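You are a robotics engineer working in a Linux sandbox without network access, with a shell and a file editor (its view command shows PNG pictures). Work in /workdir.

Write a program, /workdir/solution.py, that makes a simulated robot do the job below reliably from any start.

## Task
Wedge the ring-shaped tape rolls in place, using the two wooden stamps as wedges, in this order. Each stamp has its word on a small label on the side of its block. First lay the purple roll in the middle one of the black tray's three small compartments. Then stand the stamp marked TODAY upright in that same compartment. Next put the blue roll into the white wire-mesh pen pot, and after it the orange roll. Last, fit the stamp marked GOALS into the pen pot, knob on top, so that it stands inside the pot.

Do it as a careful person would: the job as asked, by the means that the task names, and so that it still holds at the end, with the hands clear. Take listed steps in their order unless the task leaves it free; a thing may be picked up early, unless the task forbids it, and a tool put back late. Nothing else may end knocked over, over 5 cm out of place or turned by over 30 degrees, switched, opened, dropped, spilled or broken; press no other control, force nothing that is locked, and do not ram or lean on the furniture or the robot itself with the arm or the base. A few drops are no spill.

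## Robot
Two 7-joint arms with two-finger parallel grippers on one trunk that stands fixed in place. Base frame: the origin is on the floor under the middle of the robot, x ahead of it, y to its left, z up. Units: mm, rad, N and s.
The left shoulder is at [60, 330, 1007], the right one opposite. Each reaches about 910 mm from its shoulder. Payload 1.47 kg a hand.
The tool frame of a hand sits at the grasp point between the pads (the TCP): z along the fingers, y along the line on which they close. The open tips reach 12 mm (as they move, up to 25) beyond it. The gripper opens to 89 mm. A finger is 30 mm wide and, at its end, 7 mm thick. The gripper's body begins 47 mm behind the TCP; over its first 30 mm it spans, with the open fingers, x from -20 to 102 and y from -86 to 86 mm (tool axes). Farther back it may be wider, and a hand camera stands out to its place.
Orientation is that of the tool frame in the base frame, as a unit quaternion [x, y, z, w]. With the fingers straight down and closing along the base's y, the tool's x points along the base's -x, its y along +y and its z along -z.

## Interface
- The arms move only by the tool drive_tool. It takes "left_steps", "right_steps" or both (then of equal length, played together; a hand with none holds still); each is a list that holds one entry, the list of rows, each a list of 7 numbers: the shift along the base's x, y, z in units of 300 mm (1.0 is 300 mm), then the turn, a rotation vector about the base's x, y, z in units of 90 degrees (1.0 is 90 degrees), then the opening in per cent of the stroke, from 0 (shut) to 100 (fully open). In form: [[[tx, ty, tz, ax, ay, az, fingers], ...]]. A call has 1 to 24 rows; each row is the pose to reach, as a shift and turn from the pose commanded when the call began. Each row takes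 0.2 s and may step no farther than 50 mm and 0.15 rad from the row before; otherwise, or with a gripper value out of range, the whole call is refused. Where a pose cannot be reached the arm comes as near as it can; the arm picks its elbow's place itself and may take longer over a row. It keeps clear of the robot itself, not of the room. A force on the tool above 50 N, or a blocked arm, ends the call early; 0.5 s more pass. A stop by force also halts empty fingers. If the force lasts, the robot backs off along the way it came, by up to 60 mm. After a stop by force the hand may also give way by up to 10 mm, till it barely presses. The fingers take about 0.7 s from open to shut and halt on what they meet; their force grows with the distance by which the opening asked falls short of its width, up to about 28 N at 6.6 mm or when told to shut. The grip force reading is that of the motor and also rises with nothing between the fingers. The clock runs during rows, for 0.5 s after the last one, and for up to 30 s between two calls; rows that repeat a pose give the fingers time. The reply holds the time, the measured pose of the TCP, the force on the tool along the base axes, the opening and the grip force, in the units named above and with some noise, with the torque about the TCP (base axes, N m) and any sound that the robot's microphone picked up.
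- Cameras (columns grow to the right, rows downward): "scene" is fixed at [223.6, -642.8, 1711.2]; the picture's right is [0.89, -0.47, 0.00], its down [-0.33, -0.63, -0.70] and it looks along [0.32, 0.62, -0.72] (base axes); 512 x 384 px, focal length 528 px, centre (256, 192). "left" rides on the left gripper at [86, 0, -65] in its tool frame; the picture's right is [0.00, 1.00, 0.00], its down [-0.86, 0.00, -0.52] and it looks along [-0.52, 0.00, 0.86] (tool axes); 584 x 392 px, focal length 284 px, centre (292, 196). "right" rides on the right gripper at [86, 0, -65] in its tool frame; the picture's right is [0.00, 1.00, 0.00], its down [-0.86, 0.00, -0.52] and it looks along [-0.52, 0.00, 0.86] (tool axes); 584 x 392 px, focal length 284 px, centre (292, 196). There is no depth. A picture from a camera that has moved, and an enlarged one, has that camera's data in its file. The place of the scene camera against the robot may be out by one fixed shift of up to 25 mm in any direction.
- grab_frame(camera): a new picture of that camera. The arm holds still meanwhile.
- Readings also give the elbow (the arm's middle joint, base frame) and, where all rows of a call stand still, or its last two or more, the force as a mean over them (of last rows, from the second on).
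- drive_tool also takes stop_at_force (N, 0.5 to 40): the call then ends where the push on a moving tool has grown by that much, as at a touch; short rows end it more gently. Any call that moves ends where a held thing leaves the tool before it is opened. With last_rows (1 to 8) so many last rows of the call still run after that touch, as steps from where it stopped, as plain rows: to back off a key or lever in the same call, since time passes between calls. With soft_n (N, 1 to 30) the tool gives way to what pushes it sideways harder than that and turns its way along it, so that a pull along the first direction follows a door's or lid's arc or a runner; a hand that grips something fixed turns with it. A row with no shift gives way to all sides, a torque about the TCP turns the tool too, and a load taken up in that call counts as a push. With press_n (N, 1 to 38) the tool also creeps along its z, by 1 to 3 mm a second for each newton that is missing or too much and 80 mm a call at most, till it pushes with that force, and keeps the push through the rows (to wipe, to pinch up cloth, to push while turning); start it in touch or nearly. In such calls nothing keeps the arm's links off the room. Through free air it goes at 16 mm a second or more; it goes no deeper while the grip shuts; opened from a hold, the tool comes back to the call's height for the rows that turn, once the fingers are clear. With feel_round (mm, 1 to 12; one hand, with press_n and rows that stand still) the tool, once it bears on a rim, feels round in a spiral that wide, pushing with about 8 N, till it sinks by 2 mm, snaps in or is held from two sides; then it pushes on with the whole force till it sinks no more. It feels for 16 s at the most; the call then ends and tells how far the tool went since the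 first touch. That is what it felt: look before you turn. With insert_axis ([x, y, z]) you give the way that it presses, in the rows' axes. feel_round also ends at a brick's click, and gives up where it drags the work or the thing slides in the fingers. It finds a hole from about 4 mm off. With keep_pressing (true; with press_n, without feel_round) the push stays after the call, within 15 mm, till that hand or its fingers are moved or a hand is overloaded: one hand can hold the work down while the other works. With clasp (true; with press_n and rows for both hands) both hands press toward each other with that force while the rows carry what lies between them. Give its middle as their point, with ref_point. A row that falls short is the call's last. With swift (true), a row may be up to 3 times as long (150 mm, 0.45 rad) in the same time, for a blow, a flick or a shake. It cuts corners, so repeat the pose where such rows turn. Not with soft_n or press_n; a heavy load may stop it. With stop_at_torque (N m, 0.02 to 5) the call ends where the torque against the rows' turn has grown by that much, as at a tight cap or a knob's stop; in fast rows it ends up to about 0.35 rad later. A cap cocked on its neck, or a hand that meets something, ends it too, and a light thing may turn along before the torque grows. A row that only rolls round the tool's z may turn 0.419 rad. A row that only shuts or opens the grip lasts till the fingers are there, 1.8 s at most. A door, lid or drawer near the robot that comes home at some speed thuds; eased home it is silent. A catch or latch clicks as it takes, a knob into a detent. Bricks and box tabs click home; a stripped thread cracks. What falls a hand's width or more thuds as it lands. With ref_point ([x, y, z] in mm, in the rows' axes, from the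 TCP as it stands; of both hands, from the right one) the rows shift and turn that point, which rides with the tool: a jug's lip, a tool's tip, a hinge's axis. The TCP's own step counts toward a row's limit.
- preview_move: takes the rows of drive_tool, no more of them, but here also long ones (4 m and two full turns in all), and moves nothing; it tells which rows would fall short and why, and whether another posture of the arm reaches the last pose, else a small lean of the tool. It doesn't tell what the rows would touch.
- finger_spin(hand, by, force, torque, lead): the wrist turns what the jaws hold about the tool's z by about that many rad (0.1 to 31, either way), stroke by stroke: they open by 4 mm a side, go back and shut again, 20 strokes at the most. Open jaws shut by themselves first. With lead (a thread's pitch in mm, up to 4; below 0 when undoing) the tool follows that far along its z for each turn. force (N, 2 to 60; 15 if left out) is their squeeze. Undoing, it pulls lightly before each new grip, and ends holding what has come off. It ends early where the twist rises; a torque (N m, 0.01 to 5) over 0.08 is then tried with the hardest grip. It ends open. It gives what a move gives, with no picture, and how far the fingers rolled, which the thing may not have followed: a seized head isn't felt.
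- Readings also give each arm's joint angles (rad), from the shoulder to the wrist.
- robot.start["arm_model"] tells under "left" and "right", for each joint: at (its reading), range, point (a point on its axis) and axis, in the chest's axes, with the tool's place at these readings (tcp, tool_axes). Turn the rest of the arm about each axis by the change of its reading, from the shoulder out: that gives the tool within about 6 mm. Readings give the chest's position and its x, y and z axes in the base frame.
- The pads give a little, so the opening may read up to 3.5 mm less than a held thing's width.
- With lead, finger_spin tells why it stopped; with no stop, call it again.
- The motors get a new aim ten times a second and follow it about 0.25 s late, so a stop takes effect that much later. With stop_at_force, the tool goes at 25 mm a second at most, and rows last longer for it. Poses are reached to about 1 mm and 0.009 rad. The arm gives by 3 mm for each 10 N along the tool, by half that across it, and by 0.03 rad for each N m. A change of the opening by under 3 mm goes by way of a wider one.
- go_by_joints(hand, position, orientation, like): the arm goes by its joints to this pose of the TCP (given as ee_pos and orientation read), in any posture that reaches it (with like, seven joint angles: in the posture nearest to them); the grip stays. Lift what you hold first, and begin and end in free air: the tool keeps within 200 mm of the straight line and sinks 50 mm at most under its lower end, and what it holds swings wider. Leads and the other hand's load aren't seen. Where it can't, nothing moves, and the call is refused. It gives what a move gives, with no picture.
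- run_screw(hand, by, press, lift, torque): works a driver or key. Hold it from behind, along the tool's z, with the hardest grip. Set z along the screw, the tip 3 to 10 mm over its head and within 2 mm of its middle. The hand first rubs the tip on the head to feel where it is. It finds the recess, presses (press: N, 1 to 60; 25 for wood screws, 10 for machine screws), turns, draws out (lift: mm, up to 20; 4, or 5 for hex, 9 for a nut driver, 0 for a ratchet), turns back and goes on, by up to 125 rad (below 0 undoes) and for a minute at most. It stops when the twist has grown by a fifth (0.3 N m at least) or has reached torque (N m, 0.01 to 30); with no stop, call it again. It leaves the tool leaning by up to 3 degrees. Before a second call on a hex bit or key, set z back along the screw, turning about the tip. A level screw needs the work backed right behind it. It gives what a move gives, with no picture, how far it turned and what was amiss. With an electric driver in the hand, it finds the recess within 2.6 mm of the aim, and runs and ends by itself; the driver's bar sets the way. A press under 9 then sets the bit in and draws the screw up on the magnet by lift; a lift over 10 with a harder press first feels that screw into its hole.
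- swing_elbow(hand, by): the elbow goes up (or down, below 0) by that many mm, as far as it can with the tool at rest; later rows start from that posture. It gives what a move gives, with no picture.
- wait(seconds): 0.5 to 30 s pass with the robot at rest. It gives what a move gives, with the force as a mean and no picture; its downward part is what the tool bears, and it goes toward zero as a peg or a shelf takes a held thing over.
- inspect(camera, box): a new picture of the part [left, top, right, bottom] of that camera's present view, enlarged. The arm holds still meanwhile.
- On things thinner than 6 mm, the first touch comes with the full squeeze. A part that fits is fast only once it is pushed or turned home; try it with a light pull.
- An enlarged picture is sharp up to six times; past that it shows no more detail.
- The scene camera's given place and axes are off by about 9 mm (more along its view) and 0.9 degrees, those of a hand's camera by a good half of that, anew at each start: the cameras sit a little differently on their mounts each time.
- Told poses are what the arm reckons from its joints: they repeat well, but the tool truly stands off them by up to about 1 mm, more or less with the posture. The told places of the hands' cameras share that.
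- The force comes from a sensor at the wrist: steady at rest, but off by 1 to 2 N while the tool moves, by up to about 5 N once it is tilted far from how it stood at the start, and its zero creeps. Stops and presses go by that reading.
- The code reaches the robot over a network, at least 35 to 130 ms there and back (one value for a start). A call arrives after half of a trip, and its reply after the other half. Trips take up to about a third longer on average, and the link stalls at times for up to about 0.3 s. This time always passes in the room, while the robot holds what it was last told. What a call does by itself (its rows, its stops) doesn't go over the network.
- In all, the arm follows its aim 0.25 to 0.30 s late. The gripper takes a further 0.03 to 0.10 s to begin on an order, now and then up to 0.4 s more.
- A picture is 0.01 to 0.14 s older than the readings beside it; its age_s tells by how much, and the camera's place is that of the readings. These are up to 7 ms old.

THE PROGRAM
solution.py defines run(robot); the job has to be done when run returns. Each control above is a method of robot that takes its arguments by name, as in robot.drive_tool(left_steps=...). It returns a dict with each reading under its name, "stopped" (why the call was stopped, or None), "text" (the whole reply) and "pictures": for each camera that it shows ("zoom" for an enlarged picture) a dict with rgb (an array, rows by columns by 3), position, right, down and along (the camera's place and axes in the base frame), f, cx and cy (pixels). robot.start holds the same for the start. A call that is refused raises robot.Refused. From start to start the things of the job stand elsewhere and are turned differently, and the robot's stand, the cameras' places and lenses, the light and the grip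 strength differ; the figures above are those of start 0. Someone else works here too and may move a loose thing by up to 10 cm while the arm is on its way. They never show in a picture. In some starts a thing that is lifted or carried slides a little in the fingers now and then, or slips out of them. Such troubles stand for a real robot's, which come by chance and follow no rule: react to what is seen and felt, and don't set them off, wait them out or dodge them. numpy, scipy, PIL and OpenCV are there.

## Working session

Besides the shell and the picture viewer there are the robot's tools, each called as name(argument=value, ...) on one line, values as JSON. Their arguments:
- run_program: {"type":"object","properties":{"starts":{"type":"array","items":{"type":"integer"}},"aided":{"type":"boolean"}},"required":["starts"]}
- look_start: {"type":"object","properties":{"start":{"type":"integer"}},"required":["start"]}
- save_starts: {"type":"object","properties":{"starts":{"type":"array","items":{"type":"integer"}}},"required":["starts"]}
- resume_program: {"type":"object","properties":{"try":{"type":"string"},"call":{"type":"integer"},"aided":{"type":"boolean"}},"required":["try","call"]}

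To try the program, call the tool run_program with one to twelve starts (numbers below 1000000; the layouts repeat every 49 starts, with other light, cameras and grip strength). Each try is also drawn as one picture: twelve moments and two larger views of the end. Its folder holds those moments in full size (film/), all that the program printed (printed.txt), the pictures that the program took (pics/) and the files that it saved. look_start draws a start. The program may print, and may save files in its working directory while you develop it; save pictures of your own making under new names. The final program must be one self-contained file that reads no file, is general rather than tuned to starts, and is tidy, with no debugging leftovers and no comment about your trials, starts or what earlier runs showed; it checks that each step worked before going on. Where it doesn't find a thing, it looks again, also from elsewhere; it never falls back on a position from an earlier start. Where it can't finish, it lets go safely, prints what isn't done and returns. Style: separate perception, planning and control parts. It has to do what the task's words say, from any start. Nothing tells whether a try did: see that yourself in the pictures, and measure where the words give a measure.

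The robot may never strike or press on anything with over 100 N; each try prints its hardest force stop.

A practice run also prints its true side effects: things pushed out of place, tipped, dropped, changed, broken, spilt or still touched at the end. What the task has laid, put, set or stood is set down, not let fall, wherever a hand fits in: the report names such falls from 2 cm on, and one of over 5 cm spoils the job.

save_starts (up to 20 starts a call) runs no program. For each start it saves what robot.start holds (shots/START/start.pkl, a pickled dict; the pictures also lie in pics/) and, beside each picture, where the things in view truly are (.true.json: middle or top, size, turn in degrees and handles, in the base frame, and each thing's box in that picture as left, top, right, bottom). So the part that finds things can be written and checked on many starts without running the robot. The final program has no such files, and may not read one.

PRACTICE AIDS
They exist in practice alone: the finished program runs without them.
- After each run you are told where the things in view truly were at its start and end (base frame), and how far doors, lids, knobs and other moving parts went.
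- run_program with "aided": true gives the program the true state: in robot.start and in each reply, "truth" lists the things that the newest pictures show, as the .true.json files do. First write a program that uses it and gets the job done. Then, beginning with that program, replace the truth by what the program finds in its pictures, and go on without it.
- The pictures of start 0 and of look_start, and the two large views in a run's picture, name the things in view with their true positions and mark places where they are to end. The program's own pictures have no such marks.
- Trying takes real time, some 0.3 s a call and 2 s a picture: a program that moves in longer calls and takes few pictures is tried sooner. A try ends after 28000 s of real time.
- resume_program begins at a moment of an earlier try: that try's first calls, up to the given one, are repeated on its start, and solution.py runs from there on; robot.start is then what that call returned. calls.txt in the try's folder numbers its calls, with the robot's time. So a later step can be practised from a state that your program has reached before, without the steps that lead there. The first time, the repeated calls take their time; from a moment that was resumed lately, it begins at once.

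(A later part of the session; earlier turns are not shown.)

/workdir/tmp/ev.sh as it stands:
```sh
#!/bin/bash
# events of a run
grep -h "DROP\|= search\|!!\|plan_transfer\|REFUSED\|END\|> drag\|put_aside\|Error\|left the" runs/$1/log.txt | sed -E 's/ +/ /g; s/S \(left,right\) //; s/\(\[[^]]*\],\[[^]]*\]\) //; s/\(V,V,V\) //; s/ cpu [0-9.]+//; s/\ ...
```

run_program(starts=[77,83,84,86,49,50,51,52,53,54,55,56], aided=true)

```text
start 77: the program ran to its end; ended at 249 s after 129 calls; force stops 0; side effects: none; picture: runs/023_start77/film.png
truly, at the start (base frame, mm): washi tape roll middle [470.0, -136.0, 760.0], turned 67.0 degrees; tray top [473.0, 161.0, 754.0], turned 138.0 degrees; rubber stamp middle [439.0, -331.0, 789.0], turned 179.0 degrees; washi tape roll middle [301.0, 357.0, 757.0], turned 93.0 degrees; pen pot middle [674.0, 195.0, 799.0], turned -82.0 degrees; washi tape roll middle [278.0, 483.0, 755.0], turned -150.0 degrees; rubber stamp middle [312.0, -499.0, 789.0], turned -99.0 degrees; pen pot top [674.0, 195.0, 754.0], turned -82.0 degrees; drawer tray middle [424.0, 107.0, 767.0], turned 138.0 degrees
truly, at the end (base frame, mm): washi tape roll middle [455.0, 178.0, 764.0], turned 105.0 degrees; tray top [472.0, 162.0, 754.0], turned 138.0 degrees; rubber stamp middle [481.0, 154.0, 793.0], turned -131.0 degrees; washi tape roll middle [674.0, 194.0, 761.0], turned 34.0 degrees; pen pot middle [674.0, 195.0, 799.0], turned -81.0 degrees; washi tape roll middle [676.0, 193.0, 774.0], turned -149.0 degrees; rubber stamp middle [674.0, 195.0, 818.0], turned 31.0 degrees; pen pot top [674.0, 195.0, 754.0], turned -81.0 degrees; index card middle [498.0, 510.0, 750.0], its own corners [[461.0, 562.0,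 750.0], [461.0, 457.0, 750.0], [535.0, 457.0, 750.0], [535.0, 562.0, 750.0]], 100% lying open; pen middle [560.0, -421.0, 760.0], turned -142.0 degrees; eraser middle [555.0, 400.0, 756.0], turned -102.0 degrees; mesh pen pouch middle [582.0, -435.0, 765.0]
truly, parts that move: pink sticker book cover turns from 0 (shut) to 180 (open) degrees: -0 at the start, -0 to -0 on the way, -0 at the end; key ring turns from 0 (shut) to 120 (open) degrees: -3.5 at the start, -3.5 to -3.5 on the way, -3.5 at the end; zip pull turns from 0 (shut) to 25 (open) degrees: -5.5 at the start, -5.5 to -5.5 on the way, -5.5 at the end; lobster clasp turns from 0 (shut) to 110 (open) degrees: -1.4 at the start, -1.4 to -1.4 on the way, -1.4 at the end; white memo book cover turns from 0 (shut) to 180 (open) degrees: -0 at the start, -0 to -0 on the way, -0 at the end; yellow notebook cover turns from 0 (shut) to 180 (open) degrees: 0 at the start, 0 to 0 on the way, 0 at the end; flowered planner strap turns from 0 (shut) to 90 (open) degrees: -0 at the start, -0 to -0 on the way, -0 at the end

start 83: the program ran to its end; ended at 279 s after 138 calls; force stops 0; side effects: none; picture: runs/023_start83/film.png
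truly, at the start (base frame, mm): washi tape roll middle [541.0, -286.0, 760.0], turned -157.0 degrees; tray top [456.0, -62.0, 754.0], turned -94.0 degrees; rubber stamp middle [400.0, -422.0, 789.0], turned 105.0 degrees; washi tape roll middle [384.0, 210.0, 757.0], turned 89.0 degrees; pen pot middle [772.0, 27.0, 799.0], turned -91.0 degrees; washi tape roll middle [408.0, 359.0, 755.0], turned -161.0 degrees; rubber stamp middle [617.0, -367.0, 789.0], turned -133.0 degrees; pen pot top [772.0, 27.0, 754.0], turned -91.0 degrees; drawer tray middle [529.0, -68.0, 767.0], turned -94.0 degrees
truly, at the end (base frame, mm): washi tape roll middle [455.0, -39.0, 764.0], turned -179.0 degrees; tray top [455.0, -62.0, 754.0], turned -94.0 degrees; rubber stamp middle [454.0, -75.0, 793.0], turned 177.0 degrees; washi tape roll middle [771.0, 26.0, 761.0], turned 117.0 degrees; pen pot middle [772.0, 27.0, 799.0], turned -91.0 degrees; washi tape roll middle [772.0, 27.0, 774.0], turned 170.0 degrees; rubber stamp middle [772.0, 26.0, 818.0], turned -151.0 degrees; pen pot top [772.0, 27.0, 754.0], turned -91.0 degrees
truly, parts that move: pink sticker book cover turns from 0 (shut) to 180 (open) degrees: -0 at the start, -0 to -0 on the way, -0 at the end; zip pull turns from 0 (shut) to 25 (open) degrees: -5.5 at the start, -5.5 to -5.5 on the way, -5.5 at the end; yellow notebook cover turns from 0 (shut) to 180 (open) degrees: 0 at the start, 0 to 0 on the way, 0 at the end; key ring turns from 0 (shut) to 120 (open) degrees: -3.5 at the start, -3.5 to -3.5 on the way, -3.5 at the end; black sticker album cover turns from 0 (shut) to 180 (open) degrees: -0 at the start, -0 to -0 on the way, -0 at the end; white memo book cover turns from 0 (shut) to 180 (open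) degrees: -0 at the start, -0 to -0 on the way, -0 at the end; grey notebook cover turns from 0 (shut) to 180 (open) degrees: -0 at the start, -0 to -0 on the way, -0 at the end

start 84: the program ran to its end; ended at 342 s after 186 calls; force stops 0; side effects: none; picture: runs/023_start84/film.png
truly, at the start (base frame, mm): washi tape roll middle [737.0, -318.0, 760.0], turned 177.0 degrees; tray top [683.0, -113.0, 754.0], turned 82.0 degrees; rubber stamp middle [586.0, -488.0, 789.0], turned 142.0 degrees; washi tape roll middle [632.0, 182.0, 757.0], turned 164.0 degrees; pen pot middle [584.0, 367.0, 799.0], turned 83.0 degrees; washi tape roll middle [697.0, 237.0, 755.0], turned 164.0 degrees; rubber stamp middle [537.0, -629.0, 789.0], turned 155.0 degrees; pen pot top [584.0, 367.0, 754.0], turned 83.0 degrees
truly, at the end (base frame, mm): washi tape roll middle [688.0, -90.0, 764.0], turned -177.0 degrees; tray top [683.0, -113.0, 754.0], turned 82.0 degrees; rubber stamp middle [682.0, -126.0, 793.0], turned 172.0 degrees; washi tape roll middle [586.0, 366.0, 761.0], turned 163.0 degrees; pen pot middle [584.0, 367.0, 799.0], turned 82.0 degrees; washi tape roll middle [585.0, 367.0, 774.0], turned 155.0 degrees; rubber stamp middle [584.0, 367.0, 818.0], turned 164.0 degrees
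truly, parts that move: yellow notebook cover turns from 0 (shut) to 180 (open) degrees: 0 at the start, 0 to 0 on the way, 0 at the end; grey notebook cover turns from 0 (shut) to 180 (open) degrees: -0 at the start, -0 to -0 on the way, -0 at the end; black sticker album cover turns from 0 (shut) to 180 (open) degrees: -0 at the start, -0 to -0 on the way, -0 at the end; white memo book cover turns from 0 (shut) to 180 (open) degrees: -0 at the start, -0 to -0 on the way, -0 at the end; pink sticker book cover turns from 0 (shut) to 180 (open) degrees: -0 at the start, -0 to -0 on the way, -0 at the end

start 86: the program ran to its end; ended at 290 s after 150 calls; force stops 0; side effects: none; picture: runs/023_start86/film.png
truly, at the start (base frame, mm): washi tape roll middle [699.0, -309.0, 760.0], turned 160.0 degrees; tray top [582.0, -67.0, 754.0], turned -104.0 degrees; rubber stamp middle [776.0, -401.0, 789.0], turned 103.0 degrees; washi tape roll middle [646.0, 289.0, 757.0], turned 140.0 degrees; pen pot middle [682.0, 162.0, 799.0], turned 90.0 degrees; washi tape roll middle [500.0, 385.0, 755.0], turned -100.0 degrees; rubber stamp middle [553.0, -507.0, 789.0], turned 51.0 degrees; pen pot top [682.0, 162.0, 754.0], turned 90.0 degrees
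truly, at the end (base frame, mm): washi tape roll middle [587.0, -43.0, 764.0], turned 179.0 degrees; tray top [582.0, -67.0, 754.0], turned -104.0 degrees; rubber stamp middle [578.0, -78.0, 793.0], turned 166.0 degrees; washi tape roll middle [680.0, 162.0, 761.0], turned 138.0 degrees; pen pot middle [681.0, 162.0, 799.0], turned 90.0 degrees; washi tape roll middle [680.0, 162.0, 774.0], turned -102.0 degrees; rubber stamp middle [682.0, 162.0, 818.0], turned 165.0 degrees; pen pot top [681.0, 162.0, 754.0], turned 90.0 degrees
truly, parts that move: pink sticker book cover turns from 0 (shut) to 180 (open) degrees: -0 at the start, -0 to -0 on the way, -0 at the end; grey notebook cover turns from 0 (shut) to 180 (open) degrees: -0 at the start, -0 to -0 on the way, -0 at the end; yellow notebook cover turns from 0 (shut) to 180 (open) degrees: 0 at the start, 0 to 0 on the way, 0 at the end; black sticker album cover turns from 0 (shut) to 180 (open) degrees: -0 at the start, -0 to -0 on the way, -0 at the end; white memo book cover turns from 0 (shut) to 180 (open) degrees: -0 at the start, -0 to -0 on the way, -0 at the end

start 49: the program ran to its end; ended at 374 s after 180 calls; force stops 0; side effects: washi purple on the floor; picture: runs/023_start49/film.png
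truly, at the start (base frame, mm): washi tape roll middle [784.0, -200.0, 760.0], turned -68.0 degrees; tray top [758.0, -1.0, 754.0], turned 91.0 degrees; rubber stamp middle [564.0, -249.0, 789.0], turned 15.0 degrees; washi tape roll middle [571.0, 329.0, 757.0], turned 115.0 degrees; pen pot middle [880.0, 134.0, 799.0], turned -111.0 degrees; washi tape roll middle [656.0, 401.0, 755.0], turned 49.0 degrees; rubber stamp middle [717.0, -323.0, 789.0], turned -90.0 degrees; pen pot top [880.0, 134.0, 754.0], turned -111.0 degrees
truly, at the end (base frame, mm): tray top [758.0, -1.0, 754.0], turned 91.0 degrees; rubber stamp middle [564.0, -249.0, 789.0], turned 15.0 degrees; washi tape roll middle [571.0, 329.0, 757.0], turned 115.0 degrees; pen pot middle [880.0, 134.0, 799.0], turned -111.0 degrees; washi tape roll middle [656.0, 401.0, 755.0], turned 49.0 degrees; rubber stamp middle [717.0, -323.0, 789.0], turned -90.0 degrees; pen pot top [880.0, 134.0, 754.0], turned -111.0 degrees
truly, parts that move: pink sticker book cover turns from 0 (shut) to 180 (open) degrees: -0 at the start, -0 to -0 on the way, -0 at the end; white memo book cover turns from 0 (shut) to 180 (open) degrees: -0 at the start, -0 to -0 on the way, -0 at the end; yellow notebook cover turns from 0 (shut) to 180 (open) degrees: 0 at the start, 0 to 0 on the way, 0 at the end; grey notebook cover turns from 0 (shut) to 180 (open) degrees: -0 at the start, -0 to -0 on the way, -0 at the end; zip pull turns from 0 (shut) to 25 (open) degrees: -5.5 at the start, -5.5 to -4.6 on the way, -4.6 at the end; key ring turns from 0 (shut) to 120 (open) degrees: -3.1 at the start, -3.1 to -2.9 on the way, -2.9 at the end
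Stopped: lost sight of the purple thing
Not done: lay the purple roll in the tray's middle small compartment
Not done: stand the TODAY stamp in that compartment
Not done: put the blue roll into the pen pot
Not done: put the orange roll into the pen pot
Not done: fit the GOALS stamp into the pen pot

start 50: the program ran to its end; ended at 267 s after 129 calls; force stops 0; side effects: none; picture: runs/023_start50/film.png
truly, at the start (base frame, mm): washi tape roll middle [584.0, -241.0, 760.0], turned 51.0 degrees; tray top [677.0, 44.0, 754.0], turned 177.0 degrees; rubber stamp middle [463.0, -116.0, 789.0], turned 160.0 degrees; washi tape roll middle [469.0, 172.0, 757.0], turned -22.0 degrees; pen pot middle [665.0, 185.0, 799.0], turned -169.0 degrees; washi tape roll middle [464.0, 385.0, 755.0], turned 36.0 degrees; rubber stamp middle [536.0, -588.0, 789.0], turned 2.0 degrees; pen pot top [665.0, 185.0, 754.0], turned -169.0 degrees
truly, at the end (base frame, mm): washi tape roll middle [652.0, 43.0, 764.0], turned 107.0 degrees; tray top [675.0, 42.0, 754.0], turned 177.0 degrees; rubber stamp middle [688.0, 42.0, 793.0], turned 87.0 degrees; washi tape roll middle [669.0, 185.0, 761.0], turned -23.0 degrees; pen pot middle [667.0, 186.0, 799.0], turned -170.0 degrees; washi tape roll middle [669.0, 183.0, 774.0], turned 38.0 degrees; rubber stamp middle [667.0, 186.0, 818.0], turned 120.0 degrees; pen pot top [667.0, 186.0, 754.0], turned -170.0 degrees
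truly, parts that move: pink sticker book cover turns from 0 (shut) to 180 (open) degrees: -0 at the start, -0 to -0 on the way, -0 at the end; zip pull turns from 0 (shut) to 25 (open) degrees: -5.5 at the start, -5.5 to -5.5 on the way, -5.5 at the end; key ring turns from 0 (shut) to 120 (open) degrees: -3.5 at the start, -3.5 to -3.5 on the way, -3.5 at the end; white memo book cover turns from 0 (shut) to 180 (open) degrees: -0 at the start, -0 to -0 on the way, -0 at the end; black sticker album cover turns from 0 (shut) to 180 (open) degrees: -0 at the start, -0 to -0 on the way, -0 at the end; yellow notebook cover turns from 0 (shut) to 180 (open) degrees: 0 at the start, 0 to 0 on the way, 0 at the end; grey notebook cover turns from 0 (shut) to 180 (open) degrees: -0 at the start, -0 to -0 on the way, -0 at the end

start 51: the program ran to its end; ended at 306 s after 149 calls; force stops 0; side effects: none; picture: runs/023_start51/film.png
truly, at the start (base frame, mm): washi tape roll middle [779.0, -325.0, 760.0], turned 7.0 degrees; tray top [726.0, 43.0, 754.0], turned 153.0 degrees; rubber stamp middle [565.0, -242.0, 789.0], turned -7.0 degrees; washi tape roll middle [536.0, 305.0, 757.0], turned 170.0 degrees; pen pot middle [663.0, 291.0, 799.0], turned -69.0 degrees; washi tape roll middle [438.0, 348.0, 755.0], turned -69.0 degrees; rubber stamp middle [563.0, -449.0, 789.0], turned 167.0 degrees; pen pot top [663.0, 291.0, 754.0], turned -69.0 degrees
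truly, at the end (base frame, mm): washi tape roll middle [747.0, 31.0, 764.0], turned -52.0 degrees; tray top [726.0, 41.0, 754.0], turned 153.0 degrees; rubber stamp middle [714.0, 46.0, 793.0], turned 63.0 degrees; washi tape roll middle [662.0, 290.0, 761.0], turned 168.0 degrees; pen pot middle [664.0, 291.0, 799.0], turned -69.0 degrees; washi tape roll middle [662.0, 289.0, 774.0], turned -73.0 degrees; rubber stamp middle [662.0, 290.0, 818.0], turned 180.0 degrees; pen pot top [664.0, 291.0, 754.0], turned -69.0 degrees
truly, parts that move: pink sticker book cover turns from 0 (shut) to 180 (open) degrees: -0 at the start, -0 to -0 on the way, -0 at the end; key ring turns from 0 (shut) to 120 (open) degrees: -3.5 at the start, -3.5 to -3.5 on the way, -3.5 at the end; zip pull turns from 0 (shut) to 25 (open) degrees: -5.5 at the start, -5.5 to -5.5 on the way, -5.5 at the end; white memo book cover turns from 0 (shut) to 180 (open) degrees: -0 at the start, -0 to -0 on the way, -0 at the end; yellow notebook cover turns from 0 (shut) to 180 (open) degrees: 0 at the start, 0 to 0 on the way, 0 at the end; grey notebook cover turns from 0 (shut) to 180 (open) degrees: -0 at the start, -0 to -0 on the way, -0 at the end

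start 52: the program ran to its end; ended at 285 s after 145 calls; force stops 0; side effects: none; picture: runs/023_start52/film.png
truly, at the start (base frame, mm): washi tape roll middle [557.0, -316.0, 760.0], turned -30.0 degrees; tray top [656.0, -147.0, 754.0], turned 13.0 degrees; rubber stamp middle [681.0, -352.0, 789.0], turned 112.0 degrees; washi tape roll middle [431.0, 150.0, 757.0], turned 77.0 degrees; pen pot middle [592.0, 166.0, 799.0], turned -95.0 degrees; washi tape roll middle [532.0, 268.0, 755.0], turned -72.0 degrees; rubber stamp middle [576.0, -551.0, 789.0], turned -37.0 degrees; pen pot top [592.0, 166.0, 754.0], turned -95.0 degrees; drawer tray middle [639.0, -76.0, 767.0], turned 13.0 degrees
truly, at the end (base frame, mm): washi tape roll middle [631.0, -154.0, 764.0], turned -21.0 degrees; tray top [654.0, -147.0, 754.0], turned 13.0 degrees; rubber stamp middle [667.0, -146.0, 793.0], turned -77.0 degrees; washi tape roll middle [592.0, 165.0, 761.0], turned 71.0 degrees; pen pot middle [592.0, 165.0, 799.0], turned -95.0 degrees; washi tape roll middle [592.0, 167.0, 774.0], turned -75.0 degrees; rubber stamp middle [593.0, 165.0, 818.0], turned 15.0 degrees; pen pot top [592.0, 165.0, 754.0], turned -95.0 degrees
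truly, parts that move: pink sticker book cover turns from 0 (shut) to 180 (open) degrees: -0 at the start, -0 to -0 on the way, -0 at the end; yellow notebook cover turns from 0 (shut) to 180 (open) degrees: 0 at the start, 0 to 0 on the way, 0 at the end; zip pull turns from 0 (shut) to 25 (open) degrees: -5.5 at the start, -5.5 to -5.5 on the way, -5.5 at the end; key ring turns from 0 (shut) to 120 (open) degrees: -3.5 at the start, -3.5 to -3.5 on the way, -3.5 at the end; black sticker album cover turns from 0 (shut) to 180 (open) degrees: -0 at the start, -0 to -0 on the way, -0 at the end; white memo book cover turns from 0 (shut) to 180 (open) degrees: -0 at the start, -0 to -0 on the way, -0 at the end; grey notebook cover turns from 0 (shut) to 180 (open) degrees: -0 at the start, -0 to -0 on the way, -0 at the end; acrylic charm turns from 0 (shut) to 120 (open) degrees: -6.6 at the start, -6.6 to -6.6 on the way, -6.6 at the end

start 53: the program ran to its end; ended at 483 s after 231 calls; force stops 0; side effects: none; picture: runs/023_start53/film.png
truly, at the start (base frame, mm): washi tape roll middle [799.0, -81.0, 760.0], turned -7.0 degrees; tray top [546.0, -110.0, 754.0], turned -6.0 degrees; rubber stamp middle [647.0, -400.0, 789.0], turned -153.0 degrees; washi tape roll middle [627.0, 361.0, 757.0], turned -114.0 degrees; pen pot middle [617.0, 228.0, 799.0], turned -180.0 degrees; washi tape roll middle [555.0, 456.0, 755.0], turned -98.0 degrees; rubber stamp middle [431.0, -537.0, 789.0], turned -93.0 degrees; pen pot top [617.0, 228.0, 754.0], turned -180.0 degrees; drawer tray middle [553.0, -37.0, 767.0], turned -6.0 degrees
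truly, at the end (base frame, mm): washi tape roll middle [569.0, -111.0, 764.0], turned -4.0 degrees; tray top [546.0, -109.0, 754.0], turned -5.0 degrees; rubber stamp middle [532.0, -108.0, 793.0], turned -96.0 degrees; pen pot middle [617.0, 228.0, 799.0], turned -180.0 degrees; rubber stamp middle [618.0, 227.0, 818.0], turned 31.0 degrees; pen pot top [617.0, 228.0, 754.0], turned -180.0 degrees
truly, parts that move: pink sticker book cover turns from 0 (shut) to 180 (open) degrees: -0 at the start, -0 to -0 on the way, -0 at the end; white memo book cover turns from 0 (shut) to 180 (open) degrees: -0 at the start, -0 to -0 on the way, -0 at the end; yellow notebook cover turns from 0 (shut) to 180 (open) degrees: 0 at the start, 0 to 0 on the way, 0 at the end; grey notebook cover turns from 0 (shut) to 180 (open) degrees: -0 at the start, -0 to -0 on the way, -0 at the end; black sticker album cover turns from 0 (shut) to 180 (open) degrees: -0 at the start, -0 to -0 on the way, -0 at the end

start 54: the program ran to its end; ended at 262 s after 127 calls; force stops 0; side effects: none; picture: runs/023_start54/film.png
truly, at the start (base frame, mm): washi tape roll middle [732.0, -378.0, 760.0], turned -16.0 degrees; tray top [629.0, -113.0, 754.0], turned 76.0 degrees; rubber stamp middle [412.0, -460.0, 789.0], turned -74.0 degrees; washi tape roll middle [442.0, 231.0, 757.0], turned -91.0 degrees; pen pot middle [808.0, 61.0, 799.0], turned 116.0 degrees; washi tape roll middle [496.0, 436.0, 755.0], turned -58.0 degrees; rubber stamp middle [440.0, -354.0, 789.0], turned 105.0 degrees; pen pot top [808.0, 61.0, 754.0], turned 116.0 degrees; drawer tray middle [558.0, -95.0, 767.0], turned 76.0 degrees
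truly, at the end (base frame, mm): washi tape roll middle [634.0, -90.0, 764.0], turned 18.0 degrees; tray top [629.0, -113.0, 754.0], turned 76.0 degrees; rubber stamp middle [627.0, -126.0, 793.0], turned -14.0 degrees; washi tape roll middle [806.0, 62.0, 761.0], turned -151.0 degrees; pen pot middle [808.0, 63.0, 799.0], turned 117.0 degrees; washi tape roll middle [807.0, 62.0, 774.0], turned -38.0 degrees; rubber stamp middle [808.0, 62.0, 818.0], turned 120.0 degrees; pen pot top [808.0, 63.0, 754.0], turned 117.0 degrees
truly, parts that move: pink sticker book cover turns from 0 (shut) to 180 (open) degrees: -0 at the start, -0 to -0 on the way, -0 at the end; zip pull turns from 0 (shut) to 25 (open) degrees: -5.5 at the start, -5.5 to -5.5 on the way, -5.5 at the end; yellow notebook cover turns from 0 (shut) to 180 (open) degrees: 0 at the start, 0 to 0 on the way, 0 at the end; key ring turns from 0 (shut) to 120 (open) degrees: -3.5 at the start, -3.5 to -3.5 on the way, -3.5 at the end; black sticker album cover turns from 0 (shut) to 180 (open) degrees: -0 at the start, -0 to -0 on the way, -0 at the end; white memo book cover turns from 0 (shut) to 180 (open) degrees: -0 at the start, -0 to -0 on the way, -0 at the end; grey notebook cover turns from 0 (shut) to 180 (open) degrees: -0 at the start, -0 to -0 on the way, -0 at the end

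start 55: the program ran to its end; ended at 272 s after 137 calls; force stops 0; side effects: none; picture: runs/023_start55/film.png
truly, at the start (base frame, mm): washi tape roll middle [667.0, -265.0, 760.0], turned 57.0 degrees; tray top [751.0, 22.0, 754.0], turned 162.0 degrees; rubber stamp middle [492.0, -340.0, 789.0], turned -86.0 degrees; washi tape roll middle [539.0, 262.0, 757.0], turned 161.0 degrees; pen pot middle [659.0, 273.0, 799.0], turned -86.0 degrees; washi tape roll middle [589.0, 471.0, 755.0], turned -139.0 degrees; rubber stamp middle [558.0, -449.0, 789.0], turned -79.0 degrees; pen pot top [659.0, 273.0, 754.0], turned -86.0 degrees
truly, at the end (base frame, mm): washi tape roll middle [729.0, 30.0, 764.0], turned 113.0 degrees; tray top [751.0, 22.0, 754.0], turned 162.0 degrees; rubber stamp middle [764.0, 19.0, 793.0], turned -108.0 degrees; washi tape roll middle [659.0, 271.0, 761.0], turned 159.0 degrees; pen pot middle [659.0, 272.0, 799.0], turned -86.0 degrees; washi tape roll middle [660.0, 271.0, 774.0], turned -136.0 degrees; rubber stamp middle [659.0, 273.0, 818.0], turned 30.0 degrees; pen pot top [659.0, 272.0, 754.0], turned -86.0 degrees
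truly, parts that move: pink sticker book cover turns from 0 (shut) to 180 (open) degrees: -0 at the start, -0 to -0 on the way, -0 at the end; zip pull turns from 0 (shut) to 25 (open) degrees: -5.5 at the start, -5.5 to -5.5 on the way, -5.5 at the end; grey notebook cover turns from 0 (shut) to 180 (open) degrees: -0 at the start, -0 to -0 on the way, -0 at the end; key ring turns from 0 (shut) to 120 (open) degrees: -3.5 at the start, -3.5 to -3.5 on the way, -3.5 at the end; white memo book cover turns from 0 (shut) to 180 (open) degrees: -0 at the start, -0 to -0 on the way, -0 at the end; black sticker album cover turns from 0 (shut) to 180 (open) degrees: -0 at the start, -0 to -0 on the way, -0 at the end; yellow notebook cover turns from 0 (shut) to 180 (open) degrees: 0 at the start, 0 to 0 on the way, 0 at the end

start 56: the program ran to its end; ended at 289 s after 141 calls; force stops 0; side effects: none; picture: runs/023_start56/film.png
truly, at the start (base frame, mm): washi tape roll middle [593.0, -288.0, 760.0], turned 80.0 degrees; tray top [625.0, 15.0, 754.0], turned -167.0 degrees; rubber stamp middle [586.0, -461.0, 789.0], turned -38.0 degrees; washi tape roll middle [554.0, 187.0, 757.0], turned 130.0 degrees; pen pot middle [657.0, 252.0, 799.0], turned 8.0 degrees; washi tape roll middle [496.0, 445.0, 755.0], turned -78.0 degrees; rubber stamp middle [483.0, -532.0, 789.0], turned 35.0 degrees; pen pot top [657.0, 252.0, 754.0], turned 8.0 degrees
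truly, at the end (base frame, mm): washi tape roll middle [602.0, 11.0, 764.0], turned 92.0 degrees; tray top [625.0, 15.0, 754.0], turned -167.0 degrees; rubber stamp middle [638.0, 18.0, 793.0], turned 104.0 degrees; washi tape roll middle [656.0, 252.0, 761.0], turned 132.0 degrees; pen pot middle [657.0, 252.0, 799.0], turned 8.0 degrees; washi tape roll middle [655.0, 252.0, 774.0], turned -75.0 degrees; rubber stamp middle [657.0, 253.0, 818.0], turned 151.0 degrees; pen pot top [657.0, 252.0, 754.0], turned 8.0 degrees
truly, parts that move: pink sticker book cover turns from 0 (shut) to 180 (open) degrees: -0 at the start, -0 to -0 on the way, -0 at the end; key ring turns from 0 (shut) to 120 (open) degrees: -3.5 at the start, -3.5 to -3.5 on the way, -3.5 at the end; white memo book cover turns from 0 (shut) to 180 (open) degrees: -0 at the start, -0 to -0 on the way, -0 at the end; yellow notebook cover turns from 0 (shut) to 180 (open) degrees: 0 at the start, 0 to 0 on the way, 0 at the end; grey notebook cover turns from 0 (shut) to 180 (open) degrees: -0 at the start, -0 to -0 on the way, -0 at the end
```

```bash
cd /workdir && grep -v VIEW runs/023_start49/log.txt | awk '$1>=42 && $1<=260' | sed -E 's/ +/ /g; s/ q [-0-9. ]+//' | grep -v "go_by" | cut -c1-240 | head -70; for s in 53 84; do tmp/ev.sh 023_start$s; done
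```

```text
 75.1 c29 . drive r 23 [782.1 -202.8 928.9 y75 l28 r-0] w 57.0 F [0.3, 0.5, 0.4]
 76.5 c30 . drive r 3 [782.7 -202.4 832.8 y75 l28 r0] w 57.0 F [0.1, -0.1, 0.0]
 76.5 c31 = track purple (V) -> True [784.0 -199.6 749.8 y-0.0 t0.0] s0.87 ERR [-0. 0.4 -0.2] 
 79.3 c32 . drive r 10 f [783.4 -203.3 787.4 y75 l28 r0] w 57.0 F [0.0, 0.3, 0.1]
 81.0 c33 . drive r 2 [783.3 -203.3 787.4 y75 l28 r0] w 41.4 F [0.1, 0.2, 0.4]
 82.2 c34 . drive r 3 [782.5 -202.5 811.4 y75 l28 r-0] w 41.4 F [0.0, 0.1, 0.3]
 82.2 c35 = fit_held purple[783.5 -198.6 773.9 y75.0 t0.5] V -> ([783.5 -198.6 773.9 y75.0 t0.5],0.78) s0.78 d[0. 0. 0. 0. 0. 0.] ERR [-0.4 0.3 -0.1] 
 82.2 c35 > line_up right RollInCell
 85.6 c36 . drive r 13 [752.6 -43.7 851.4 y51 l28 r-1] w 0.0 F [-0.3, 2.7, -1.4]STOP stopped in row 13 (right hand): the held thing left the tool; the commanded pose is now th ['stopped in row 13 (right hand): the held thing left the tool; 
 85.6 c36 !! Trouble the purple thing slipped out
 85.6 c36 > recover purple ([ 783.6 -198.7 783.9])
 88.6 c37 . drive r 9 [622.0 -94.7 998.8 y52 l20 r1] w 88.8 F [0.5, 0.1, 0.0]
 94.0 c38 . drive r 23 [318.4 -411.1 1063.3 y-13 l4 r-0] w 88.8 F [0.2, 0.2, 0.4]
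 96.0 c39 . drive r 7 [270.0 -469.8 1080.0 y-30 l0 r0] w 88.8 F [0.4, 0.1, 0.2]
 101.4 c40 . drive r 23 [541.6 -183.5 1014.5 y35 l16 r-0] w 88.8 F [0.2, 0.2, 0.3]
 103.4 c41 . drive r 7 [620.2 -90.3 997.4 y53 l20 r0] w 88.8 F [0.1, 0.2, 0.4]
 108.3 c43 . drive r 20 [715.7 -130.0 908.4 y-68 l-10 r0] w 88.8 F [0.2, 0.2, 0.1]
 108.3 c44 = track tray (V,V) -> True [684.0 -3.2 749.8 y91.4 t0.0] s0.87 ERR [-0.4 -0.4 -0.2] yaw 0.4 
 108.3 c44 = track pot (V,V) -> True [878.4 131.8 749.8 y-0.0 t0.0] s0.61 ERR [-1.6 -2.2 0. ] 
 108.3 c44 = search purple (V,V) ([ 552.6 -243.7],[952.6 156.3]) -> ((0.59,purple[753.7 -69.2 774.5 y-177.0 t89.5]),(0.10,purple[753.7 -83.2 749.8 y0.0 t0.0])) ERR [-0.3 -0.2 -0.4] 
 112.0 c45 . drive r 7 [692.5 -149.3 933.6 y-40 l5 r-0] w 88.8 F [0.0, 0.4, 0.1]
 115.0 c47 . drive r 10 [734.0 -38.0 934.9 y20 l20 r0] w 88.8 F [0.4, 0.1, 0.0]
 119.3 c49 . drive r 17 [642.1 -84.9 926.8 y110 l-10 r-0] w 88.8 F [0.4, 0.0, -0.1]
 119.3 c50 = search purple (V,V,V) ([ 693.7 -139.2],[813.7 -19.2]) -> ((0.59,purple[754.2 -69.0 774.5 y-177.8 t89.7])) ERR [ 0.2 -0. -0.4] cpu 1.2
 119.3 c50 = plan_transfer S (left,right) purple RollInCell -> T(21.9 right w42+15 [750.3 -76.8 816.9 y90 l20 r5] OnDesk) cpu 14.5
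 119.3 c50 > take purple T(21.9 right w42+15 [750.3 -76.8 816.9 y90 l20 r5] OnDesk)
 137.2 c51 . drive r 7 [750.6 -77.2 872.5 y90 l19 r5] w 57.0 F [0.3, 0.3, 0.7]
 137.2 c52 = track purple (V) -> True [754.9 -68.9 774.5 y-177.8 t89.7] s0.65 ERR [ 1. 0.1 -0.4] 
 140.3 c53 . drive r 12 f [750.8 -76.9 816.4 y90 l20 r5] w 57.0 F [0.2, 0.4, 0.4]
 141.9 c54 . drive r 2 [752.4 -76.7 822.5 y90 l20 r6] w 0.0 F [-0.6, 0.0, 6.4]
 143.9 c55 . drive r 2 [752.4 -76.8 822.8 y90 l20 r6] w 57.4 F [0.0, 0.2, 0.5]
 145.5 c56 . drive r 5 [749.0 -76.8 865.5 y90 l20 r5] w 57.4 F [0.0, 0.3, 0.2]
 145.5 c56 > recover purple
 148.3 c57 . drive r 9 [620.9 -124.8 997.3 y50 l20 r-0] w 88.8 F [0.3, 0.4, 0.5]
 153.1 c59 . drive r 20 [722.0 -162.0 908.7 y-70 l-10 r0] w 88.8 F [0.4, 0.0, 0.1]
 153.1 c60 = track tray (V,V) -> True [684.4 -3.1 749.8 y91.2 t0.0] s0.85 ERR [-0. -0.5 -0.2] yaw 0.2 
 153.1 c60 = track pot (V,V) -> True [878.3 131.8 749.8 y-0.0 t0.0] s0.54 ERR [-1.7 -2.2 0. ] 
 153.1 c60 = search purple (V,V) ([ 555. -278.9],[955. 121.1]) -> ((0.69,purple[755.5 -88.1 774.5 y1.7 t88.7]),(0.17,purple[755.5 -83.9 749.8 y-0.0 t0.0])) ERR [-0.6 0.9 -0.3] 
 156.3 c61 . drive r 7 [694.4 -148.9 933.4 y-40 l5 r-0] w 88.8 F [0.2, 0.1, 0.3]
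 159.1 c63 . drive r 10 [736.1 -36.3 935.8 y20 l20 r0] w 88.8 F [0.2, 0.2, 0.2]
 163.4 c65 . drive r 17 [643.2 -84.2 927.0 y110 l-10 r0] w 88.8 F [0.0, 0.0, 0.0]
 163.4 c66 = search purple (V,V,V) ([ 695.4 -138.1],[815.4 -18.1]) -> ((0.58,purple[755.9 -68.9 774.6 y0.3 t89.5])) ERR [-0. 0.1 -0.4] 
 163.4 c66 !! Trouble the grip on the purple thing failed
 163.4 c66 = plan_transfer S (left,right) purple RollInCell -> T(23.2 right w20+15 [747.4 -78.7 807.6 y0 l17 r0] OnDesk) cpu 13.8
 163.4 c66 > take purple T(23.2 right w20+15 [747.4 -78.7 807.6 y0 l17 r0] OnDesk)
 183.0 c67 . drive r 19 [747.4 -78.8 861.8 y0 l16 r0] w 35.1 F [0.3, 0.3, -0.2]
 183.0 c68 = track purple (V) -> True [756.4 -68.4 774.6 y-0.8 t89.5] s0.56 ERR [ 0.3 0.6 -0.4] 
 186.0 c69 . drive r 11 f [747.6 -78.5 807.4 y1 l17 r1] w 35.1 F [0.2, 0.2, 0.2]
 187.2 c70 . drive r 2 [747.7 -78.6 807.6 y0 l17 r0] w 20.0 F [0.2, 0.1, 0.3]
 188.6 c71 . drive r 4 [747.4 -77.6 832.6 y0 l17 r0] w 20.0 F [0.3, 0.0, 0.1]
 188.6 c72 = fit_held purple[755.9 -87.9 799.7 y179.5 t90.5] V -> ([764.3 -87.6 812.8 y177.8 t89.0],0.53) s0.53 d[ 12.1 -0.1 -10.3 1.1 0.4 1.5] ERR [ 8.6 -0.6 13. ] cpu 2.2
 188.6 c72 > line_up right OnDesk
 194.0 c73 . drive r 12 [504.3 -89.9 807.9 y62 l5 r0] w 20.0 F [0.1, 0.5, 2.7]
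 194.0 c74 = fit_held purple[518.9 -83.6 785.0 y-119.8 t89.5] V -> ([512.9 -94.1 777.9 y-119.3 t88.9],0.72) s0.72 d[-12.7 -0.6 6. 0.6 0.2 -0.5] ERR [-0.8 0.8 7.1] cpu 2.9
 198.3 c75 . drive r 3 [510.3 -81.7 815.1 y62 l4 r1] w 20.0 F [0.4, 0.2, 0.1]
 198.3 c76 = fit_held purple[519.0 -86.4 785.2 y-120.1 t89.5] V -> ([519.0 -86.4 785.2 y-120.1 t89.5],0.71) s0.71 d[0. 0. 0. 0. 0. 0.] ERR [-0.6 0.6 7.3] 
 198.3 c76 < line_up -> [518.7 -85.0 770.6 y-120.1 t89.5] 
 198.3 c76 > lower right OnDesk [518.7 -85.0 770.6 y-120.1 t89.5]
 199.5 c77 . drive r 2 f [509.8 -80.5 810.2 y62 l4 r1] w 20.0 F [-0.1, 0.0, 0.1]
 200.6 c78 . drive r 2 f [509.9 -80.6 808.3 y62 l4 r1] w 20.0 F [0.6, 0.2, 0.8]STOP stopped in row 2 (right hand): the force on the tool changed by as much as was asked; the 
 201.8 c79 . drive r 1 f [509.6 -80.3 808.4 y62 l5 r1] w 20.0 F [0.1, 0.1, 0.7]STOP stopped in row 1 (right hand): the force on the tool changed by as much as was asked; the 
 202.6 c80 . drive r 1 [509.4 -80.6 814.1 y62 l5 r1] w 20.0 F [-0.1, 0.0, -0.2]
 202.6 c80 < lower -> False 
 202.6 c80 > line_up right OnDesk
 204.9 c81 . drive r 8 [517.6 -67.5 812.4 y62 l-25 r0] w 20.0 F [0.0, 0.2, -0.5]
 204.9 c82 = fit_held purple[518.9 -85.0 786.3 y-119.9 t89.5] V -> ([518.9 -85.0 786.3 y-119.9 t89.5],0.64) s0.64 d[0. 0. 0. 0. 0. 0.] ERR [1.3 4. 6.3] 
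 204.9 c82 < line_up -> [518.7 -85.0 770.6 y-119.8 t89.5] 
 204.9 c82 > lower right OnDesk [518.7 -85.0 770.6 y-119.8 t89.5]
 206.3 c83 . drive r 3 f [516.9 -67.3 805.3 y62 l-25 r0] w 20.0 F [0.0, 0.1, -0.2]
 207.1 c84 . drive r 1 f [517.3 -67.2 803.1 y62 l-25 r0] w 20.0 F [-0.1, -0.2, -0.1]
 39.8 c28 = plan_transfer purple RollInCell -> T(8.0 right w42+15 [796.5 -79.8 788.6 y-15 l28 r0] RollInCell)
 82.2 c35 > put_aside right
 95.6 c44 = plan_transfer purple RollInCell -> T(3.9 right w42+15 [679.2 -230.1 779.8 y-45 l-0 r0] RollInCell)
 138.5 c70 = plan_transfer TODAY StampInCell -> T(0.6 right w31+15 [647.3 -400.0 817.6 y12 l-0 r-0] StampInCell) 
 169.3 c89 = plan_transfer blue RollInPot -> T(3.3 left w42+15 [626.9 360.6 779.4 y30 l-0 r0] RollInPot)
 201.9 c106 = plan_transfer orange RollInPot -> T(4.1 left w42+15 [554.6 455.2 777.4 y-15 l0 r-0] RollInPot) 
 223.5 c118 = search orange -> ((0.74,orange[478.1 445.7 751.1 y-10.7 t0.0]),(0.73,orange[478.6 445.8 751.1 y0.0 t0.0]),(0.07,orange[401.0 414.0 761.5
 223.5 c118 !! Trouble the grip on the orange thing failed
 223.5 c118 = plan_transfer orange RollInPot -> T(4.0 left w42+15 [478.1 445.7 777.4 y49 l0 r0] RollInPot) 
 250.4 c135 = plan_transfer GOALS StampInPot -> T(5.0 right w31+15 [432.0 -535.1 817.3 y-78 l20 r0] StampInPot)
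 272.2 c144 !! Trouble the GOALS thing slipped out
 296.1 c153 = search GOALS -> ((0.62,stamp[702.7 -227.4 766.4 y153.7 t87.5]),(0.12,stamp[520.3 -125.0 816.7 y-132 l-32 r15]),(0.12,stamp[727.1 -188.8 
 307.5 c159 = search GOALS -> ((0.79,stamp[702.8 -228.0 766.4 y153.6 t88.9])) ERR [ 0.2 -0.1 2.2] yaw 0.6
 307.5 c159 = plan_transfer GOALS StampInPot -> T(21.2 right w16+15 [720.5 -228.4 794.6 y-26 l25 r-1] OnDesk)
 366.7 c179 = search GOALS -> ((0.66,stamp[581.5 122.6 767.3 y-120.2 t90.3]),(0.17,stamp[399.4 92.4 794.1 y88 l-76 r-6]),(0.16,stamp[388.0 21.7 782.7 
 378.4 c184 = search GOALS (V,V) -> ((0.70,stamp[581.2 122.4 764.2 y60.0 t89.8])) ERR [-0.6 0.9 -0.7] yaw -0.0 
 378.4 c184 = plan_transfer GOALS StampInPot -> T(13.0 right w31+15 [527.0 153.5 781.6 y150 l-26 r0] OnDesk)
 418.6 c203 = plan_transfer GOALS StampInPot -> T(2.2 left w31+15 [529.2 149.6 817.6 y30 l0 r0] StampInPot)
 483.3 c231 END [] 
 42.5 c28 = plan_transfer purple RollInCell -> T(4.4 right w42+15 [737.0 -317.8 779.2 y-60 l-0 r0] RollInCell)
 95.9 c48 = plan_transfer TODAY StampInCell -> T(0.3 right w31+15 [584.8 -488.9 815.9 y7 l-0 r-0] StampInCell) 
 126.6 c67 = plan_transfer blue RollInPot -> T(3.3 left w42+15 [632.2 182.1 777.7 y30 l-0 r0] RollInPot)
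 160.7 c85 = plan_transfer orange RollInPot -> T(4.2 left w42+15 [697.3 237.2 775.7 y15 l-0 r-0] RollInPot) 
 181.9 c100 = plan_transfer GOALS StampInPot -> T(6.0 right w31+15 [537.2 -629.2 815.9 y-25 l0 r-0] OnDesk)
 227.2 c119 = plan_transfer GOALS StampInPot -> T(2.2 left w31+15 [570.8 110.1 815.9 y29 l0 r0] StampInPot)
 281.4 c145 = plan_transfer TODAY StampInCell -> T(1.3 left w31+15 [681.6 -124.0 815.5 y-37 l20 r-0] StampInCell) 
 308.4 c166 = plan_transfer TODAY StampInCell -> T(1.2 left w31+15 [683.8 -124.0 814.2 y-53 l28 r-0] StampInCell) 
 341.7 c186 END [] 
```

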